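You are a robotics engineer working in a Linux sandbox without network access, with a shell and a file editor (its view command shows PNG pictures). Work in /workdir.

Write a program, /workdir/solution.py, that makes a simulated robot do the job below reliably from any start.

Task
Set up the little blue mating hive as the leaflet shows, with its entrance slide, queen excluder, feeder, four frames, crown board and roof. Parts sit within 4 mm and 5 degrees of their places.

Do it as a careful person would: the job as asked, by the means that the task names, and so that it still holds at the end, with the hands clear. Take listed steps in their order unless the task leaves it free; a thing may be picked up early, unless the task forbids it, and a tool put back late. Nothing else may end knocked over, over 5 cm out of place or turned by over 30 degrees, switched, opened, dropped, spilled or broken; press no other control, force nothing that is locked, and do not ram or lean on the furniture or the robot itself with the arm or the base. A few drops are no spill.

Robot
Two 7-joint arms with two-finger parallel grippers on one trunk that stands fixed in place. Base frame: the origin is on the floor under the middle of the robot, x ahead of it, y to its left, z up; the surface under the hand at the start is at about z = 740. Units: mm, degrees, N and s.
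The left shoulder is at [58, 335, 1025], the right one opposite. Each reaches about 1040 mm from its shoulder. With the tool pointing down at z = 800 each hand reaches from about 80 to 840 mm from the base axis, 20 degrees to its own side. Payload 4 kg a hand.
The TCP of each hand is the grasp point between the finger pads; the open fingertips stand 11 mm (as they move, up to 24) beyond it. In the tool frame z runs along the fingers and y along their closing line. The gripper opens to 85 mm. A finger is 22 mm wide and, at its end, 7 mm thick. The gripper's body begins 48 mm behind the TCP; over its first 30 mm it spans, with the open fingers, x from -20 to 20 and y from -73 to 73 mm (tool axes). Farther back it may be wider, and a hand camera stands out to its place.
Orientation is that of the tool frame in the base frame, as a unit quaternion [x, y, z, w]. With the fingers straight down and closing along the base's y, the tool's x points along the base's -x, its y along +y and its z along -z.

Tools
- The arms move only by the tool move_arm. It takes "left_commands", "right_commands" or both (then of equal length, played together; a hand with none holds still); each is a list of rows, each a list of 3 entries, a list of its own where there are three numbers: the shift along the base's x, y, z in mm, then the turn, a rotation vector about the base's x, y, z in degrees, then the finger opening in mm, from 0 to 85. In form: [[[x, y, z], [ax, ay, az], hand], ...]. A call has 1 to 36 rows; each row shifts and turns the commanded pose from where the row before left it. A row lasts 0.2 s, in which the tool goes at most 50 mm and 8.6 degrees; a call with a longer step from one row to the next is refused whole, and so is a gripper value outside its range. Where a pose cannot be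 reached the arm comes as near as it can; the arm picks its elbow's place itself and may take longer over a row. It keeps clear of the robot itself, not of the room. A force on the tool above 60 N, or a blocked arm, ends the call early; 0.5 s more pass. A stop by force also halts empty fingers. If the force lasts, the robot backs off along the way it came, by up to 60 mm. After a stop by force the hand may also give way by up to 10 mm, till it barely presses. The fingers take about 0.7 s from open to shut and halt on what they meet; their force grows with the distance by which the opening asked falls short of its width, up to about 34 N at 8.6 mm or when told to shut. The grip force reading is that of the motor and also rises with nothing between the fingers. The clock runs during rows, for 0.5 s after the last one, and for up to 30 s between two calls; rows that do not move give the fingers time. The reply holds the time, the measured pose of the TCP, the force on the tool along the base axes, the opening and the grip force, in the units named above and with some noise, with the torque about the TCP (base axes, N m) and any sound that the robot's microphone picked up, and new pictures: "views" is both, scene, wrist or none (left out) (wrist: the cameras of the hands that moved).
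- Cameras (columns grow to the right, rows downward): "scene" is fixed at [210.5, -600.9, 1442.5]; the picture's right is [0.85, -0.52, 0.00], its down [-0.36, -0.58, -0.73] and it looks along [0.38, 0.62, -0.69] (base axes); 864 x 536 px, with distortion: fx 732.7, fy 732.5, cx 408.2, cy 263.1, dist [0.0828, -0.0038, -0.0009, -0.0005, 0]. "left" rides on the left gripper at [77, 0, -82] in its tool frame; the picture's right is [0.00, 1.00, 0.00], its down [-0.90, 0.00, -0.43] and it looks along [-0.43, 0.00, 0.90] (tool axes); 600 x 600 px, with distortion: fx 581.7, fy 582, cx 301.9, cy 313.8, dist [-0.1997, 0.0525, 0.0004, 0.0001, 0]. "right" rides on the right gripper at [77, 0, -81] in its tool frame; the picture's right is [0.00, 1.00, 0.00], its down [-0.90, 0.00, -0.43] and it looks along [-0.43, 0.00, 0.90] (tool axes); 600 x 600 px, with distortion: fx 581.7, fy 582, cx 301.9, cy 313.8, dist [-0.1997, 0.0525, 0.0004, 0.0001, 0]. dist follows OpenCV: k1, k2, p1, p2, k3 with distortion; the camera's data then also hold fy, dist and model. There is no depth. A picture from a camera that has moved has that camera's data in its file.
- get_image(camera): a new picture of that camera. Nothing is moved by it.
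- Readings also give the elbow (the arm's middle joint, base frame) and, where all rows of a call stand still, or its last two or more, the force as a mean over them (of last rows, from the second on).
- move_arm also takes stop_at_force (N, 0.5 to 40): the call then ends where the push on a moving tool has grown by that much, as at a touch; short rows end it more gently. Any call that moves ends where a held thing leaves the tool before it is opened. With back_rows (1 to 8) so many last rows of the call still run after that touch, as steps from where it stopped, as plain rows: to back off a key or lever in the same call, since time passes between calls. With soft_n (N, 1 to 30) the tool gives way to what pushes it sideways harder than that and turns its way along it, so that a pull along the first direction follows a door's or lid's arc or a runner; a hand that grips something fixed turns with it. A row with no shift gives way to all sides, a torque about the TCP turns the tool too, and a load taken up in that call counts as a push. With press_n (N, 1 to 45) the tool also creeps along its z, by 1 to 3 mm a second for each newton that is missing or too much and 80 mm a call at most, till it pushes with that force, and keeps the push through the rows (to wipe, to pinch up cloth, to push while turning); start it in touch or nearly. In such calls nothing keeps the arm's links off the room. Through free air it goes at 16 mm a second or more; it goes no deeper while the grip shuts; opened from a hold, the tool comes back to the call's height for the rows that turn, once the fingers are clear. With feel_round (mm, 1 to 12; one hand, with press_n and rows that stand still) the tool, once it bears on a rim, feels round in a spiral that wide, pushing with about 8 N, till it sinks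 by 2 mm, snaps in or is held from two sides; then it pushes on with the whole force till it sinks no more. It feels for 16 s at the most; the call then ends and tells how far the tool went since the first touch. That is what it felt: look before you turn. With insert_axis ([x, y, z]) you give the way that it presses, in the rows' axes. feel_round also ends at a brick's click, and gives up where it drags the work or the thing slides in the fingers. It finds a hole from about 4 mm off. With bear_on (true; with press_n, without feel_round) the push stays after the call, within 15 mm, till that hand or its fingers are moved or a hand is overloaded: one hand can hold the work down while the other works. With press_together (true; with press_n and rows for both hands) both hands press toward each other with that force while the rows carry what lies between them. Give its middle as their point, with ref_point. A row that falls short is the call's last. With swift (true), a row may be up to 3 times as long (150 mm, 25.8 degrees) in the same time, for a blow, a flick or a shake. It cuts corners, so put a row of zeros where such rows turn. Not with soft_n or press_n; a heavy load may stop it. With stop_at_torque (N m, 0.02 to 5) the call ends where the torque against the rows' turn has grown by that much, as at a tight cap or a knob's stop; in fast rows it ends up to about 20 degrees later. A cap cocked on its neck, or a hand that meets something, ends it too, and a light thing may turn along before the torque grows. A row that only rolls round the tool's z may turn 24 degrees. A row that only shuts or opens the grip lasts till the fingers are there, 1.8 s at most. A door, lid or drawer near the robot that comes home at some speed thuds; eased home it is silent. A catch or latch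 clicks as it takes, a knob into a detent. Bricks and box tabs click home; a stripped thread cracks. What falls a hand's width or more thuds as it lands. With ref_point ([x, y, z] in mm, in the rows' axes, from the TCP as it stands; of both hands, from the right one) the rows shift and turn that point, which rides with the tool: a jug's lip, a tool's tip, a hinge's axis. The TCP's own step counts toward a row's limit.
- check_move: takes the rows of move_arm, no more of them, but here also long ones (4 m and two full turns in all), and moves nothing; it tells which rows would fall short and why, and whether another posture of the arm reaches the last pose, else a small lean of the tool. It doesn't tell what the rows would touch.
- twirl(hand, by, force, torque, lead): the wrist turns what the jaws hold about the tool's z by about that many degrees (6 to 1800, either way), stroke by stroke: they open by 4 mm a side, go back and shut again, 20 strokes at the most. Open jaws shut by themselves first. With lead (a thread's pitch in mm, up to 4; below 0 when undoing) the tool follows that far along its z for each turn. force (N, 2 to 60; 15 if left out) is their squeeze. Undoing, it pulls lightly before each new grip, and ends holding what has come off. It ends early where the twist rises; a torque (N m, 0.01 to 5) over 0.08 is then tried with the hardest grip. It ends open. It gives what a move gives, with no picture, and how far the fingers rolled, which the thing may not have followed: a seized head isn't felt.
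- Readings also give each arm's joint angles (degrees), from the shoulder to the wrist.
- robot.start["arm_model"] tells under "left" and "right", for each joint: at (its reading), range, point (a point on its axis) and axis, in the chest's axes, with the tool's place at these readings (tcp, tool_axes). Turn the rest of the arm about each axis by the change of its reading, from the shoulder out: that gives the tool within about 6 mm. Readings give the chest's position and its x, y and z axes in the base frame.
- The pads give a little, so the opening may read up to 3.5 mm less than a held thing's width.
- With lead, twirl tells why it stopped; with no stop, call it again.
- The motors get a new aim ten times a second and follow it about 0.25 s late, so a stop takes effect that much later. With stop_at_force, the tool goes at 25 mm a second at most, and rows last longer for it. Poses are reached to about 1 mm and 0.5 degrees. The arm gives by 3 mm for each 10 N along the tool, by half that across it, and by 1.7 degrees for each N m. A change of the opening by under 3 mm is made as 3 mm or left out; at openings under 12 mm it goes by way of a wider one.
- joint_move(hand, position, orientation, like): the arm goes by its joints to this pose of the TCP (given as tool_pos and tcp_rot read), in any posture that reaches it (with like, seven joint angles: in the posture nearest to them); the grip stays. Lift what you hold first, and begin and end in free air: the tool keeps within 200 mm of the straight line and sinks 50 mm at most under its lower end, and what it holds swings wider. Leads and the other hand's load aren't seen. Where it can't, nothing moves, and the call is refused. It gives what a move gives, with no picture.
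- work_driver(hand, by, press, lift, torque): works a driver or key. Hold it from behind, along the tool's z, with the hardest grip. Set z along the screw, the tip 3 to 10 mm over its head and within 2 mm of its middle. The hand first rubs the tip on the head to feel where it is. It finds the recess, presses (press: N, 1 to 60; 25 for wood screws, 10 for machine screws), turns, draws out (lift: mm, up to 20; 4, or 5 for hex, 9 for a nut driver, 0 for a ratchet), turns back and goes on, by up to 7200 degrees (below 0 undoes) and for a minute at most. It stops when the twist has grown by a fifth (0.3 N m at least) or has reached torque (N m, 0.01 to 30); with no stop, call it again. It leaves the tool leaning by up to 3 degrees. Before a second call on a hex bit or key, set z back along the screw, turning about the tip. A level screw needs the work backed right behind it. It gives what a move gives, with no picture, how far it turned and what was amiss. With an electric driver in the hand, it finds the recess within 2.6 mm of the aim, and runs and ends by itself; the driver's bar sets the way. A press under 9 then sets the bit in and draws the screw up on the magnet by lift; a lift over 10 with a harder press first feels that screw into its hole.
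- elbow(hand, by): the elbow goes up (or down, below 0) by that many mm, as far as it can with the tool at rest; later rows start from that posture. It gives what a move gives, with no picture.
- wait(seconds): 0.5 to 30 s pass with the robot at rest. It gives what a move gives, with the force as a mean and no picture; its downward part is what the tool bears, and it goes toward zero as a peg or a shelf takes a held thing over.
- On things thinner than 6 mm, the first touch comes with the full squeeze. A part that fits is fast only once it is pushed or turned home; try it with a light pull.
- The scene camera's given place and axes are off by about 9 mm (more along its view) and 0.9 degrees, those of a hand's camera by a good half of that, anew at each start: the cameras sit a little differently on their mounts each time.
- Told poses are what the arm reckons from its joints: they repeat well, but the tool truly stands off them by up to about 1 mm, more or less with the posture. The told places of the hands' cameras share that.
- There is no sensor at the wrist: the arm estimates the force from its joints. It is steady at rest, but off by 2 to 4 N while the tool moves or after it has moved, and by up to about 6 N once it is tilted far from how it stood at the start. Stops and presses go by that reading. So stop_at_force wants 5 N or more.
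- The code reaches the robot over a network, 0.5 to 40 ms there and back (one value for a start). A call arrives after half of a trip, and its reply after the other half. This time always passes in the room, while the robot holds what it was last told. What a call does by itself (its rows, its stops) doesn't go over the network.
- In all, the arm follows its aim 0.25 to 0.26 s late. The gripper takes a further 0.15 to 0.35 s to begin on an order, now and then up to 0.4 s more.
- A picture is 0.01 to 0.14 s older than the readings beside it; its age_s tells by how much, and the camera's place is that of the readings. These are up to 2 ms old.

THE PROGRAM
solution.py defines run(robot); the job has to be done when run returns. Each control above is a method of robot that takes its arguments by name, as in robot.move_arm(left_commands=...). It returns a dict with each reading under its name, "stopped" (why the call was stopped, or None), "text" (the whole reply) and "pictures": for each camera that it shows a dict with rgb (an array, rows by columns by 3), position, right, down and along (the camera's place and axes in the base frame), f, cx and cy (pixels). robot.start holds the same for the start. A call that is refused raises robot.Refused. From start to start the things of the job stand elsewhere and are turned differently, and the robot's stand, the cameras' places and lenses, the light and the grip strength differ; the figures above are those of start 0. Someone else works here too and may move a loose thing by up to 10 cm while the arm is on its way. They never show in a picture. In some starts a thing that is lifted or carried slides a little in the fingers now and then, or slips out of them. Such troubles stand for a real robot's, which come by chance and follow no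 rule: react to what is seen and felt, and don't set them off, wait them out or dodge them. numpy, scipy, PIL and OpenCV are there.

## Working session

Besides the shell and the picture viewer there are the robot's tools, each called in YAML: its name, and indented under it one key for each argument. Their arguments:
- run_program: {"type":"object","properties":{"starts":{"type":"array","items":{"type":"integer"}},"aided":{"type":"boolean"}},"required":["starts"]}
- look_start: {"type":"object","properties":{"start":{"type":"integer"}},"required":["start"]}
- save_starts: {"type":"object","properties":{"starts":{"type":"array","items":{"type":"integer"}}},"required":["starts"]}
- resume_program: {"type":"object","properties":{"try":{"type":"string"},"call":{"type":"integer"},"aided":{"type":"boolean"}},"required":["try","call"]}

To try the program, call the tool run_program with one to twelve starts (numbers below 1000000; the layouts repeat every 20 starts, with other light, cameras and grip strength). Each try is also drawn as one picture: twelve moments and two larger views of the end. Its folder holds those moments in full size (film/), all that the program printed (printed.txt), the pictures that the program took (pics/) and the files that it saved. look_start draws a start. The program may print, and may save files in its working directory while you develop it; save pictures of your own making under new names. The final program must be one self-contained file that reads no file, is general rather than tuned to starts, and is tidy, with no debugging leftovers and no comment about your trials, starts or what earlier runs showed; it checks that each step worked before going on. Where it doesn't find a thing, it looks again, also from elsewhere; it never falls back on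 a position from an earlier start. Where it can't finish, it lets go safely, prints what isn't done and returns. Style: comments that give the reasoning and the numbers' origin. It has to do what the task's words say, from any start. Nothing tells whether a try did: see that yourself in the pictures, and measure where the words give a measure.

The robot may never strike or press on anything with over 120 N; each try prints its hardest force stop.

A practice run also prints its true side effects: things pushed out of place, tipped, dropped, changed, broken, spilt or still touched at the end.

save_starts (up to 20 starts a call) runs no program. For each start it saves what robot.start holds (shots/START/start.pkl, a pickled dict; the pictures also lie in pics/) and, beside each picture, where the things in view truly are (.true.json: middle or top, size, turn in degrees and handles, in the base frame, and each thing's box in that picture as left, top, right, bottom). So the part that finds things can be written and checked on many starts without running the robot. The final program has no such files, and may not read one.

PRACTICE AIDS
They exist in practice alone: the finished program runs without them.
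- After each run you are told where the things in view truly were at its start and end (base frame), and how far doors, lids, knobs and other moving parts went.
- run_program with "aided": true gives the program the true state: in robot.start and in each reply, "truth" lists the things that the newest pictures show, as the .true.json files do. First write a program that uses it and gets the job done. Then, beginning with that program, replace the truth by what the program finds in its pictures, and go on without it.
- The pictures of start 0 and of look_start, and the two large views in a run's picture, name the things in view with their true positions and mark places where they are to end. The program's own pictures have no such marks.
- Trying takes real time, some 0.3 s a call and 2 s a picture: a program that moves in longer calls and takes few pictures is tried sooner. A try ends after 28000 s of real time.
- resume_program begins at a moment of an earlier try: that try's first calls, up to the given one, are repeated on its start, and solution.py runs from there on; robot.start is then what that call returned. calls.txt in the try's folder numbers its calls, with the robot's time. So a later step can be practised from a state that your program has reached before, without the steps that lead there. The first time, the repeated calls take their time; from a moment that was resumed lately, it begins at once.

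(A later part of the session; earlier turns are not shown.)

```bash
cd /workdir && cat dev/harness.py && cat dev/build.sh && cat dev/ev.py && wc -l src/*
```

```text
# ================================================================ development harness
import pickle, time, os, sys, traceback
np.set_printoptions(precision=1, suppress=True, linewidth=200)
_views, _state = [], dict(calls=0, t=0.0, job=None, c0=time.process_time())
def _pr(p): return 'None' if p is None else f'({p[0,3]:.1f} {p[1,3]:.1f} {p[2,3]:.1f} y{yaw_of(p):.1f} l{lean_of(p):.1f})'
_print = print
def _log(*a): _print(f"[{_state['calls']} {_state['t']:.0f}s]", *a, file=open('log.txt', 'a'), flush=True)
def print(*a): _log('PRINT', *a); _print(*[str(x)[:110] for x in a])
_view_init = View.__init__
_get = Arm.view
def _view(self):
    reply = self.robot.get_image(camera=self.side); _state['truth'] = reply.get('truth')
    return View(reply['pictures'][self.side], self)
Arm.view = _view
def _logged_init(self, picture, arm):
    _view_init(self, picture, arm)
    _state['calls'] += 1
    self.number = len(_views); _views.append(1)
    pic = dict(picture); pic['rgb'] = cv2.imencode('.png', picture['rgb'])[1]
    job = _state['job']
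    pickle.dump(dict(pic=pic, side=arm.side, pose=arm.pose, opening=arm.opening, mount=arm.mount_error,
                     other=(arm.other.pose, arm.other.opening), things=[t.pose for t in job.things], seated=[t.seated for t in job.things], lost=[t.lost for t in job.things],
                     truth=_state.get('truth'), whites=list(arm.whites), where=[f.name for f in traceback.extract_stack()[-6:-1]]), open('v%03d.pkl' % self.number, 'wb'))
View.__init__ = _logged_init
_note = Arm.note
def _noted(self, reply):
    _note(self, reply)
    if reply is not self.robot.start:
        _state['calls'] += 1; _state['t'] = reply['time']
        open('moves.txt', 'a').write(f"{_state['calls']} t{reply['time']:.1f} {self.side} {self.pose[:3,3]} J{np.round(self.joints).astype(int).tolist()} dJ{np.abs(self.posture(self.pose)[0]-self.joints).max():.0f} F{self.force} open {self.opening} jaw {self.jaw} {[f.name for f in traceback.extract_stack()[-5:-2]]} {reply['stopped'] or ''} {reply.get('sound','')}\n")
        if reply['stopped']: _log('STOP', self.side, reply['stopped'][:150], self.force, [f.name for f in traceback.extract_stack()[-5:-2]])
        for line in reply['text'].split('\n'):
            if 'sound' in line.lower() or 'heard' in line.lower(): _log('TEXT', line[:200])
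Arm.note = _noted
_bench_init = Bench.__init__
def _binit(self, robot): _state['job'] = self; _bench_init(self, robot)
Bench.__init__ = _binit
def _wrap(cls, name, show):
    f = getattr(cls, name)
    def g(self, *a, **k):
        c = time.process_time(); r = f(self, *a, **k)
        _log(name, show(self, r, *a, **k), f'{time.process_time()-c:.1f}cpu'); return r
    setattr(cls, name, g)
_accept = Bench.accept
def _acc(self, thing, pose, shares, *a):
    before = thing.pose; r = _accept(self, thing, pose, shares, *a)
    d = '' if before is None else f'moved {(inv(before)@pose)[:3,3]} {rotation_vector(inv(before)@pose)}'
    if r or traceback.extract_stack()[-2].name != '<genexpr>' or shares[0] > 0.6: _log('   ', 'OK ' if r else 'no ', thing.name, _pr(pose), f'{shares[0]:.2f}/{shares[1]:.2f}', d, f'v{len(_views)-1}', traceback.extract_stack()[-3].name); return r
Bench.accept = _acc
def _g(thing, grip): return f'grip{[i for i,g in enumerate(GRIPS[thing.shape]) if g is grip]} w{grip.width} at {grip.tool[:3,3]} z{grip.tool[:3,2].round(2).tolist()}'
_wrap(Job, 'choose_grip', lambda s, r, p, *m: r and f'{p.name} {r[0].side} {_g(p, r[1])} lean {tool_lean(p.pose@r[1].tool):.0f}')
_wrap(Job, 'choose_push', lambda s, r, p, a: r and f'{r[0].side} {r[1][:3,3]} -> {r[2][:3,3]}')
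_wrap(Job, 'carrying', lambda s, r, g: f'{r[0].side} {_g(s.hive, r[1])} to {_pr(g)} at {r[2][0][2,3]} n{len(r[2])}')
_wrap(Job, 'meeting', lambda s, r, a, p, t, g: r and f'{_pr(r[0])} {_g(p, r[1])}')
_wrap(Job, 'shut_on', lambda s, r, a, t, g: f'{t.name} opening {a.opening} F{a.force}')
_wrap(Job, 'check_seat', lambda s, r, p, *a: f'{p.name} SEATED={p.seated} {[(np.round((inv(x)@p.pose)[:3,3],1), rotation_vector(inv(x)@p.pose)) for x in p.seats(s.hive.pose) if gap(x,p.pose)[1]<90]}')
_wrap(Bench, 'calibrated', lambda s, r, a: f'{a.side} {a.mount_error[:3,3]} {rotation_vector(a.mount_error)}')
_lg = Job.let_go
def _letgo(self, arm, opening):
    p = arm.load
    if p is not None and p.seat is not None: _log('let_go', p.name, 'over seat', f'{p.pose[2,3]-TABLE-p.seat[2,3]:.1f}', 'F', arm.force)
    _lg(self, arm, opening)
Job.let_go = _letgo
_mv = Arm.move
DROPS, _rng = {}, np.random.default_rng(0)
_shut = Job.shut_on
def _shut_on(self, arm, thing, grip):
    arm.drop_in = None
    _shut(self, arm, thing, grip)
    chance, most, low, high = DROPS.get(thing.name, (0, 0, 0, 0))
    if _rng.random() < chance and _state.setdefault('n' + thing.name, 0) < most and _state.get('drops', 0) < DROPS.get('all', 99):
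        arm.drop_in = _rng.uniform(low, high)
Job.shut_on = _shut_on
def _move(self, *poses, **k):
    if self.load and getattr(self, 'drop_in', None) is not None:
        for i, (a, b) in enumerate(zip((self.pose, *poses), poses)):
            d = gap(a, b)[0]
            if d > self.drop_in:
                r = _mv(self, *poses[:i], between(a, b, self.drop_in / d), **k); self.drop_in = None
                if r: return r
                _state['n' + self.load.name] += 1; _state['drops'] = _state.get('drops', 0) + 1
                _log('FORCED DROP', self.load.name, _pr(self.load.pose), 'hive', _pr(_state['job'].hive.pose))
                step = (unit(b[:3, 3] - a[:3, 3]) * (4 if k.get('step', 40) > 15 else 0)).tolist()
                self.note(self.robot.move_arm(**{self.side + '_commands': [[step, [0, 0, 0], float(min(85, self.load.grip.width + 8))]] * 5 + [[[0, 0, 0], [0, 0, 0], 0.0]] * 2}))
                return 'the held thing left the tool (forced)'
            self.drop_in -= d
    r = _mv(self, *poses, **k)
    open('moves.txt', 'a').write(f"      err {self.pose[:3,3]-poses[-1][:3,3]} {gap(self.pose, poses[-1])[1]:.1f}deg\n") if gap(self.pose, poses[-1])[0] > 0.7 else 0
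    if r == FELL_SHORT: _log('SHORT', self.side, self.pose[:3,3]-poses[-1][:3,3], self.joints, self.posture(poses[-1]), [f.name for f in traceback.extract_stack()[-5:-1]])
    return r
Arm.move = _move
_wrap(Arm, 'swing_to', lambda s, r, p: f'{s.side} {r}')
_recover = Job.recover
def _rec(self, thing, *a, **k):
    _state['troubles'] = _state.get('troubles', 0) + 1
    if _state['troubles'] > MAX_TROUBLES: raise SystemExit('dev stop')
    return _recover(self, thing, *a, **k)
Job.recover = _rec
_find = Bench.find
def _fnd(self, thing, *a, **k):
    _log('find', thing.name); _state['find_views'] = len(_views)
    try: return _find(self, thing, *a, **k)
    finally: _state['find_views'] = None
Bench.find = _fnd
_look = Bench.look
def _lk(self, *a):
    if _state.get('find_views') is not None and len(_views) - _state['find_views'] >= MAX_FIND_VIEWS: raise SystemExit('dev stop in find')
    return _look(self, *a)
Bench.look = _lk
MAX_TROUBLES, MAX_FIND_VIEWS = 10, 12
_run = run
def run(robot):
    global _rng
    _rng = np.random.default_rng(int(abs(sum(p['rgb'][::7, ::7].astype(int).sum() for p in robot.start['pictures'].values()))))
    try: _run(robot)
    except SystemExit as e: print('DEV', e)
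#!/bin/bash
# build.sh [dev main file]: with a file, appends the logging harness and that file
cd /workdir
cat src/[a-z]_*.py > solution.py
if [ -n "$1" ]; then cat dev/harness.py >> solution.py; [ "$1" != "-" ] && cat "$1" >> solution.py; cat dev/harness_end.py >> solution.py; fi
python3 -m py_compile solution.py && wc -l solution.py
"""ev.py RUNPREFIX : slips and troubles"""
import sys,glob,re,numpy as np
for d in sorted(glob.glob(f'/workdir/runs/{sys.argv[1]}_*'),key=lambda s:int(s.split('start')[-1])):
    L=open(d+'/log.txt').read().split('\n'); M={l.split()[0]:l for l in open(d+'/moves.txt') if l[0]!=' '}
    print('==',d.split('/')[-1]); last=None
    for l in L:
        m=re.match(r'\[(\d+) (\d+)s\]',l)
        if not m: continue
        if ' shut_on ' in l and 'opening' in l: last=m; fresh=True; name=l.split('shut_on ')[1].split(' opening')[0]
        if 'left the tool' in l and 'STOP' in l or 'slipped' in l:
            a,b=M.get(last.group(1),''),M.get(m.group(1),'')
            pa,pb=[np.array(re.search(r'\[(.*?)\]',x).group(1).split(),float) if x else np.zeros(3) for x in (a,b)]
            print('  SLIP',l[:12],name,'dt',int(m.group(2))-int(last.group(2)),'moved',np.round(pb-pa),b.split("jaw")[-1][:50].strip())
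        elif 'PRINT' in l and 'left the tool' not in l: print('  ',l[:110])
        elif '<genexpr>' in l and 'OK' in l and 'moved' in l:
            v=[np.array(x.split(),float) for x in re.findall(r'\[([-\d. ]+)\]',l.split('moved')[1])]
            if np.linalg.norm(v[0])>3 or np.linalg.norm(v[1])>3: print('  slid',l[:12],l.split('OK')[1].split('(')[0],v[0],v[1])
   129 src/a_base.py
   274 src/b_shapes.py
   408 src/c_view.py
   187 src/d_arm.py
   342 src/e_bench.py
   620 src/f_job.py
  1960 total
```

```bash
cd /workdir && cat src/a_base.py src/b_shapes.py
```

```text
"""Set up the blue mating hive: slide, excluder, feeder, four frames, crown board, roof.

Units are mm, degrees and N. A pose is a 4 x 4 matrix, in the base frame unless said otherwise.
"""
import collections
import functools
import itertools

import cv2
import numpy as np
from numpy.linalg import inv, norm
from scipy.spatial import ConvexHull
from scipy.spatial.transform import Rotation

TABLE = 740.0           # height of the table top, from the robot's data sheet
BOARD = TABLE + 8.0     # the two boards that carry the parts are 8 mm thick
X, Y, Z = np.eye(3)


class Trouble(Exception):
    """A step did not work; the caller may look again and retry."""


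class GiveUp(Exception):
    """The job cannot be finished."""


# ---------------------------------------------------------------- geometry

def unit(v):
    return np.asarray(v, float) / norm(v)


def make_pose(rotation=np.eye(3), place=(0, 0, 0)):
    pose = np.eye(4)
    pose[:3, :3], pose[:3, 3] = rotation, place
    return pose


def shift(*step):
    return make_pose(place=np.ravel(step))


def turn(axis, angle):
    return make_pose(Rotation.from_rotvec(unit(axis) * angle, degrees=True).as_matrix())


def flat(x, y, z, yaw):
    return shift(x, y, z) @ turn(Z, yaw)


def nudge(six):
    """The pose change given by a shift and a rotation vector."""
    return make_pose(cv2.Rodrigues(np.radians(np.asarray(six[3:], float)))[0], six[:3])


def lifted(pose, height):
    return shift(0, 0, height) @ pose


def backed(tool, distance):
    """The tool drawn back along its fingers."""
    return tool @ shift(0, 0, -distance)


def rotation_vector(pose):
    return Rotation.from_matrix(pose[:3, :3]).as_rotvec(degrees=True)


def apply(pose, points):
    return np.asarray(points, float) @ pose[:3, :3].T + pose[:3, 3]


def gap(a, b):
    """Distance and angle between two poses."""
    return norm(a[:3, 3] - b[:3, 3]), norm(rotation_vector(inv(a) @ b))


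def between(a, b, part):
    """The pose that lies this part of the way from a to b."""
    step = nudge(np.r_[0, 0, 0, part * rotation_vector(inv(a) @ b)])
    return make_pose((a @ step)[:3, :3], a[:3, 3] + part * (b[:3, 3] - a[:3, 3]))


def yaw_of(pose):
    return np.degrees(np.arctan2(pose[1, 0], pose[0, 0]))


def lean_of(pose):
    return np.degrees(np.arccos(np.clip(pose[2, 2], -1, 1)))


def wrap(angle):
    return (angle + 180) % 360 - 180


def tool_pose(place, along, camera_side):
    """The tool at a place, with its fingers pointing along and its camera toward camera_side."""
    z = unit(along)
    y = unit(np.cross(z, camera_side))
    return make_pose(np.column_stack([np.cross(y, z), y, z]), place)


def all_round(count):
    """So many directions, spread evenly over the sphere."""
    z = np.linspace(-1, 1, 2 * count + 1)[1::2]
    angle = np.pi * (3 - 5 ** 0.5) * np.arange(count)
    return np.c_[np.sqrt(1 - z * z) * np.cos(angle), np.sqrt(1 - z * z) * np.sin(angle), z]


def box_distance(points, boxes):
    """Signed distance of each point from the nearest box; boxes is (n, 3 axes, low and high)."""
    x, y, z = (np.maximum(boxes[:, i, :1] - points[:, i], points[:, i] - boxes[:, i, 1:]) for i in range(3))
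    outside = np.sqrt(np.maximum(x, 0) ** 2 + np.maximum(y, 0) ** 2 + np.maximum(z, 0) ** 2)
    return (outside + np.minimum(np.maximum(np.maximum(x, y), z), 0)).min(0)


def hidden(eye, points, boxes, skin=0.4):
    """Which points are hidden from the eye. The boxes shrink by skin, so their own edges show."""
    ray = np.moveaxis(points - eye, -1, 0)
    ray = np.ascontiguousarray(1 / np.where(np.abs(ray) < 1e-6, 1e-6, ray))
    blocked = np.zeros(ray.shape[1:], bool)
    for box in boxes:
        enter, leave = 0, 1
        for (low, high), start, slope in zip(box, np.moveaxis(eye, -1, 0), ray):
            a, b = (low + skin - start) * slope, (high - skin - start) * slope
            enter, leave = np.maximum(enter, np.minimum(a, b)), np.minimum(leave, np.maximum(a, b))
        blocked |= enter < leave
    return blocked


# ---------------------------------------------------------------- the things

def wire(boxes, spacing):
    """Points along the twelve edges of each box."""
    points = []
    for box, axis in itertools.product(boxes, range(3)):
        spans = list(box)
        spans[axis] = np.linspace(*box[axis], 2 + int(np.ptp(box[axis]) / spacing))
        points += itertools.product(*spans)
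    return np.unique(points, axis=0)


class Shape:
    """A rigid thing: boxes (x0, x1, y0, y1, z0, z1, colour) and the edges that show well.

    The origin is under the middle of the thing as it stands in the hive. A search for it starts
    from the mark, a point that shows within halo pixels of the given paint from most sides.
    An edge is given by its ends; a rounded edge also by the outward directions of its two sides.
    All sizes were measured by fitting these models to calibrated pictures.
    """

    def __init__(self, name, boxes, edges, mark, paint, halo=3, spacing=8.0):
        self.name, self.mark, self.paint, self.halo = name, np.array(mark, float), paint, halo
        self.boxes = np.array([box[:6] for box in boxes], float).reshape(-1, 3, 2)
        self.box_colours = np.array([box[6] for box in boxes])
        self.corners, self.wire = wire(self.boxes, np.inf), wire(self.boxes, spacing / 2)
        self.middle = (self.corners.min(0) + self.corners.max(0)) / 2
        rows = []
        for edge in edges:
            a, b, *sides = np.array([*edge, 0 * X, 0 * X][:4])
            count = max(2, int(norm(b - a) / 3))
            rows += [(point, unit(b - a), *sides) for point in np.linspace(a, b, count + 2)[1:-1]]
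        self.edge_points, self.edge_ways, *self.edge_sides = np.moveaxis(rows, 1, 0)
        skin, colours = [], []
        for box, colour in zip(self.boxes, self.box_colours):
            cells = [np.linspace(lo, hi, 2 * int(np.ceil((hi - lo) / spacing)) + 1)[1::2]
                     for lo, hi in box]
            for axis, side in itertools.product(range(3), range(2)):
                face = list(itertools.product(*cells[:axis], [box[axis, side]], *cells[axis + 1:]))
                outside = np.array(face) + np.eye(3)[axis] * (side - 0.5)
                face = np.array(face)[box_distance(outside, self.boxes) > 0]
                skin += list(face)
                colours += [colour] * len(face)
        self.skin, self.colours = np.array(skin), np.array(colours)

    def showing(self, eye, pick=slice(None)):
        """Which edge points show. A rounded edge shows only where just one side faces the eye."""
        points = self.edge_points[pick]
        one, two = (((eye - points) * side[pick]).sum(-1) for side in self.edge_sides)
        return np.where(one == 0, ~hidden(eye, points, self.boxes), one * two < 0)

    def resting(self, down, level):
        """A pose on a level surface in which this direction of the shape points down."""
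        pose = inv(tool_pose((0, 0, 0), -np.asarray(down), (1, 0.01, 0.02)))
        return shift(0, 0, level - apply(pose, self.corners)[:, 2].min()) @ pose

    def stable_sides(self):
        """The outward directions of the sides on which the shape can lie."""
        hull, centre, sides = ConvexHull(self.corners), self.skin.mean(0), []
        for *down, depth in hull.equations:
            foot = centre - (np.dot(down, centre) + depth) * np.array(down)
            if (hull.equations @ np.r_[foot, 1]).max() < 1e-3 and all(
                    np.dot(down, other) < 0.99 for other in sides):
                sides.append(np.array(down))
        return sides


def ring(a, b, z, corner=0.0):
    """The sides of the level rectangle +-a by +-b, without its rounded corners."""
    return ([((corner - a, s * b, z), (a - corner, s * b, z)) for s in (-1, 1)]
            + [((s * a, corner - b, z), (s * a, b - corner, z)) for s in (-1, 1)])


def posts(a, b, low, high):
    return [((s * a, t * b, low), (s * a, t * b, high)) for s in (-1, 1) for t in (-1, 1)]


def chain(*points):
    return list(zip(points, points[1:]))


def circle(x, radius, z, sides):
    angles = np.linspace(0, 2 * np.pi, sides + 1)
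    return chain(*[(x + radius * np.cos(a), radius * np.sin(a), z) for a in angles])


def moved(edges, step):
    return list(np.array(edges, float) + step)


# Hive: x runs toward the feeder's end. The entrance, with its landing board and the two rails
# for the slide, is in the wall at -y.
RIM = 112.0
HIVE_OUTSIDE = [
    (-108, 108, -56, -55, 0, RIM - 1, 'blue'), (-108, 108, 55, 56, 0, RIM - 1, 'blue'),
    (-108, -107, -56, 56, 0, RIM - 1, 'blue'), (107, 108, -56, 56, 0, RIM - 1, 'blue'),
    (-80, -10, -78, -56, 0, 12, 'yellow'),
    (-70.9, -60, -62.3, -56, 12, 52.7, ''), (-30.3, -19.4, -62.3, -56, 12, 52.7, '')]
HIVE_OUTLINE = (ring(108, 56, RIM) + posts(108, 56, 10, RIM)
                + chain((-80, -56, 12), (-80, -78, 12), (-10, -78, 12), (-10, -56, 12))
                + [((x, -62.3, 18), (x, -62.3, 50)) for x in (-70.9, -60, -30.3, -19.4)]
                + [((x, -62.3, 52.7), (x + 6, -62.3, 52.7)) for x in (-66, -30.3)])
HIVE = Shape('hive', HIVE_OUTSIDE + [
    (-108, 108, -55.9, -44, 0, RIM, 'wood'), (-108, 108, 44, 55.9, 0, RIM, 'wood'),
    (-107.9, -96, -55, 55, 0, RIM, 'wood'), (96, 107.9, -55, 55, 0, RIM, 'wood'),
    (-96, 96, -44, 44, 0, 12, 'wood')],
    HIVE_OUTLINE + [((x, -44, RIM), (x, 44, RIM)) for x in (-96, 96)]
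    + [((48, y, RIM), (96, y, RIM)) for y in (-44, 44)]
    + [((x, y, 20), (x, y, 105)) for x in (34.3, 46.3) for y in (-39, 39)],
    (0, 0, 60), 'wood', spacing=16)

CROWN_EDGES = (ring(108, 56, 6) + circle(0, 11, 22, 12)
               + circle(-101, 3.8, 6, 6) + circle(101, 3.8, 6, 6))
CROWN = Shape('crown board', [(-108, 108, -56, 56, 0, 6, 'wood'), (-10, 10, -10, 10, 6, 23, 'wood')],
              CROWN_EDGES + ring(108, 56, 0), (0, 0, 6), 'wood', spacing=16)
COVERED_HIVE = Shape('hive', HIVE_OUTSIDE + [
    (-107, 107, -55, 55, 0, RIM, ''), (-108, 108, -56, 56, RIM, RIM + 6, 'wood'),
    (-10, 10, -10, 10, RIM + 6, RIM + 23, 'wood')],
    HIVE_OUTLINE + moved(CROWN_EDGES, (0, 0, RIM)), (0, 0, RIM + 6), 'wood', spacing=16)

# Slide: a thin plate with clipped lower corners; the red tab points to -y.
SLIDE = Shape('entrance slide', [
    (-20, 20, -1.1, 1.1, 0, 70, 'grey'), (-7.8, 7.8, -20.7, -1.1, 55.4, 69.3, 'red')],
    [edge for y in (-1.1, 1.1) for edge in
     chain((-20, y, 3), (-20, y, 70), (20, y, 70), (20, y, 3)) + [((-17, y, 0), (17, y, 0))]]
    + moved(ring(7.8, 9.8, 55.4, 2) + ring(7.8, 9.8, 69.3, 2), (0, -10.9, 0))
    + [((x, -20.7, 57), (x, -20.7, 68)) for x in (-7.8, 7.8)],
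    (0, -11, 62.5), 'red', halo=25, spacing=6)

# Excluder: a solid border, wider at the top, round a field of slots.
EXCLUDER = Shape('queen excluder', [
    (-1.5, 1.5, -43, 43, 83, 97, 'yellow'), (-1.5, 1.5, -43, 43, 0, 8, 'yellow'),
    (-1.5, 1.5, -43, -36, 8, 83, 'yellow'), (-1.5, 1.5, 36, 43, 8, 83, 'yellow'),
    (-1.5, 1.5, -36, 36, 8, 83, '')],
    ring(1.5, 43, 97) + ring(1.5, 43, 0) + posts(1.5, 43, 0, 97), (0, 0, 93), 'yellow', halo=7)

# Feeder: a slightly tapered tub with a 10 mm bar across its mouth. Its lip and corners are rounded.
FEEDER_OUTLINE = [(a, b, Z, unit(np.add(a, b) * (1, 1, 0))) for a, b in ring(23.3, 42.2, 95.7, 5)]
for angle in range(0, 360, 30):
    first, out, last = (turn(Z, angle + more)[:3, 0] for more in (0, 15, 30))
    FEEDER_OUTLINE.append((np.sign(out) * (15.7, 35, 0) + 5.3 * out + 4 * Z,
                           np.sign(out) * (18, 37.1, 0) + 5.3 * out + 92 * Z, first - Z / 40, last - Z / 40))
FEEDER = Shape('feeder', [
    (-22.8, -21, -38, 38, 50, 96, 'green'), (21, 22.8, -38, 38, 50, 96, 'green'),
    (-19, 19, -42, -40, 50, 96, 'green'), (-19, 19, 40, 42, 50, 96, 'green'),
    (-21, 21, -5, 5, 66, 95.5, 'green'), (-20.8, 20.8, -40.1, 40.1, 0, 50, 'green')],
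    FEEDER_OUTLINE + ring(20.7, 39.7, 96, 5) + ring(20.8, 40.1, 1, 5)
    + [((-19, y, 95.5), (19, y, 95.5)) for y in (-5, 5)], (0, 0, 93), 'green', halo=7)

FRAME = Shape('frame', [
    (-8, 8, -50, 50, 80, 89, 'wood'), (-6, 6, -38, -31, 0, 80, 'wood'),
    (-6, 6, 31, 38, 0, 80, 'wood'), (-6, 6, -31, 31, 0, 6, 'wood'),
    (-1, 1, -31, 31, 6, 80, 'wood')],
    ring(8, 50, 89, 1) + ring(8, 50, 80, 1) + posts(6, 38, 2, 78) + ring(6, 38, 0, 1),
    (0, 0, 85), 'wood')

ROOF = Shape('roof', [
    (-121.5, 121.5, -69.5, 69.5, 43, 46, 'grey'), (-118, 118, -66, 66, 0, 43, 'blue'),
    (-40, 40, -10, 10, 46, 66, 'wood')],
    ring(121.3, 69.4, 46.2) + ring(118, 66, 0) + posts(118, 66, 1, 42) + ring(39.5, 9.7, 66, 2),
    (0, 0, 60), 'wood', spacing=16)

# The boards lie with their x along the row of frames. The fittings board carries the slide's
# stand and the racks of the four frames and the excluder.
RACKS = [shift(x, 65, 8) for x in (-105, -55, -5, 45, 105)]
PARTS_BOARD = Shape('parts board', [(-140, 140, -145, 145, 0, 8, 'any')],
                    ring(140, 145, 8), (0, 0, 8), 'any', spacing=40)
FITTINGS_BOARD = Shape('fittings board', [
    (-140, 140, -145, 145, 0, 8, 'any'), (45, 95, -83, -67, 8, 36, '')]
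    + [(rack[0, 3] - 12, rack[0, 3] + 12, 38, 92, 8, 28, '') for rack in RACKS],
    ring(140, 145, 8) + moved(ring(24.7, 7.8, 36), (70, -75, 0)), (0, 0, 8), 'any', spacing=20)


# ---------------------------------------------------------------- the hand and its grips

def fingertip(opening):
    """How far the fingertips stand beyond the TCP; they swing forward as they shut."""
    return float(np.interp(opening, (0, 15, 30, 45, 60, 72, 85),
                           (23.5, 23.8, 23.2, 21.5, 18.7, 15.5, 11)))


class Hand:
    """The hand's shape in its tool frame: body, camera and wrist, pads and finger links."""

    def __init__(self, opening):
        half, tip = opening / 2, fingertip(opening)
        body = np.reshape([(-20, 20, -45, 45, -80, -48), (-40, 40, -45, 45, -150, -80),
                           (40, 100, -25, 25, -125, -68), (-48, 100, -48, 48, -230, -150),
                           (-48, 48, -48, 48, -350, -230)], (-1, 3, 2))
        # The outer link runs from behind the pad to a knuckle that stands out even when shut.
        knuckle = np.interp(opening, (0, 85), (-58, -80))
        link = np.linspace((half + 31, tip - 45), (63 + opening / 8, knuckle), 4)
        pieces = [(11, half, half + 7, tip - 38, tip), (11, half + 7, half + 12.5, tip - 36, tip - 7),
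                  (14, half + 1, half + 18, tip - 48, tip - 35), (20, half * 0.6, half + 12, -80, tip - 43),
                  (14, half, link[-1, 0], knuckle - 16, knuckle)]
        pieces += [(14, half, max(a[0], b[0]), b[1], a[1]) for a, b in zip(link, link[1:])]
        self.fingers = np.array([((-x, x), sorted((side * near, side * far)), (low, high))
                                 for side in (-1, 1) for x, near, far, low, high in pieces])
        self.boxes = np.r_[body, self.fingers]
        self.corners = wire(self.boxes, np.inf)
        self.wire = np.r_[wire(body, 25), wire(self.fingers, 6)]


hand_shape = functools.lru_cache()(Hand)


def clearance(shape, pose, others):
    """The least distance of a shape from the (shape, pose) others; below 0 where they overlap."""
    least = np.inf
    for other, other_pose in others:
        for a, b, a_in_b in ((shape, other, inv(other_pose) @ pose),
                             (other, shape, inv(pose) @ other_pose)):
            points = apply(a_in_b, a.wire)
            near = ((points > b.corners.min(0) - 50) & (points < b.corners.max(0) + 50)).all(1)
            if near.any():
                least = min(least, box_distance(points[near], b.boxes).min())
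    return least


# The tool's pose in the thing's frame, the width that it pinches, the opening with which it
# comes near, and a cost that ranks the grips.
Grip = collections.namedtuple('Grip', 'tool width opening cost')


def pinches(spot, closing, toward, width, opening, depths, swing, cost=0.0):
    """Grips whose fingertips go one of the depths past a spot.

    The fingers point toward it, or up to swing degrees off that about their closing line; the
    camera may be on either side. Straight and deep is best.
    """
    grips = []
    for angle, depth, side in itertools.product(range(-swing, swing + 1, 10), depths, (-1, 1)):
        along = turn(closing, angle)[:3, :3] @ unit(toward)
        tool = tool_pose(spot + along * (depth - fingertip(width)), along, side * np.cross(closing, along))
        grips.append(Grip(tool, width, opening, cost + abs(angle) / 2 + 2 * (max(depths) - depth)))
    return grips


def joined(lists):
    return list(itertools.chain(*lists))


# First the grip that each part is made for, then grips for a part that lies in some other way.
GRIPS = {
    HIVE: joined(pinches((0, y, RIM), Y, -Z, 12, 40, (30,), 20) for y in (-50, 50)),
    SLIDE: pinches((0, -16, 60), X, (0, 0.57, -0.82), 16, 32, (7, 12), 20)
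    + pinches((0, -11, 62), X, (0, 0.97, -0.26), 16, 32, (0, 3, 6), 20, 15)
    + joined(pinches((0, 0, z), X, -Y, 40, 50, (3, 6, 9, 12, 15), 60, abs(z - 32) / 2)
             for z in (14, 22, 32, 44, 54, 64))
    + joined(pinches((0, 0, z), (1, skew, 0), (skew, -1, 0), 40, 48, (7, 10), 40, 15 + z / 4)
             for z in (36, 46, 58) for skew in (-0.17, 0.17))
    + joined(pinches((20 * s, 0, z), Y, -s * X, 2.2, opening, (13, 20), 40, abs(z - 24) / 2 + 20 - opening)
             for s in (-1, 1) for z in (12, 24, 36) for opening in (20, 12))
    + joined(pinches((20 * s, 0, 35), Z, -s * X, 70, 80, (6, 12), 50, 40) for s in (-1, 1))
    + pinches((0, 0, 35), Z, -Y, 70, 80, (4, 8), 20, 40),
    EXCLUDER: pinches((0, 0, 97), X, -Z, 3, 26, (12, 30), 30)
    + joined(pinches(EXCLUDER.middle - reach * way, X, way, 3, 20, (10, 18), 40, 30)
             for way, reach in ((Y, 43), (-Y, 43), (Z, 48.5)))
    + joined(pinches((1.5 * s, 0, z), Y, -s * X, 86, 85, (0.3,), 0, 70 + abs(z - 48))
             for s in (-1, 1) for z in (48, 33, 63, 18, 78)),
    FEEDER: pinches((0, 0, 95.5), Y, -Z, 10, 32, (12, 19, 26), 50)
    + joined(pinches(FEEDER.middle - reach * way, X, way, 44, 66, (28,), 20, 30)
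             for way, reach in ((Y, 42), (-Y, 42), (Z, 48)))
    + joined(pinches((21 * s, 0, z), Y, -s * X, 81, 85, (20,), 20, 60 - z) for s in (-1, 1) for z in (18, 28)),
    FRAME: pinches((0, 0, 89), X, -Z, 16, 38, (6.5, 12), 30) + pinches((0, 0, 89), X, -Z, 16, 23, (5.5,), 0, 20)
    + joined(pinches((0, 0, z), Y, way, 76, 85, (2, 5), 30, 30) for way in (X, -X) for z in (20, 42))
    + joined(pinches(FRAME.middle - reach * way, X, way, 12, 32, (12,), 30, 30)
             for way, reach in ((Y, 38), (-Y, 38), (Z, 44.5))),
    CROWN: pinches((0, 0, 23), X, -Z, 22, 50, (11, 15), 20)
    + pinches((0, 0, 23), Y, -Z, 22, 50, (11, 15), 20, 15)
    + joined(pinches((0, 56 * s, 3), Z, -s * Y, 6, 26, (20,), 30, 30) for s in (-1, 1)),
    ROOF: pinches((0, 0, 66), Y, -Z, 20, 50, (13, 18), 20)}
```

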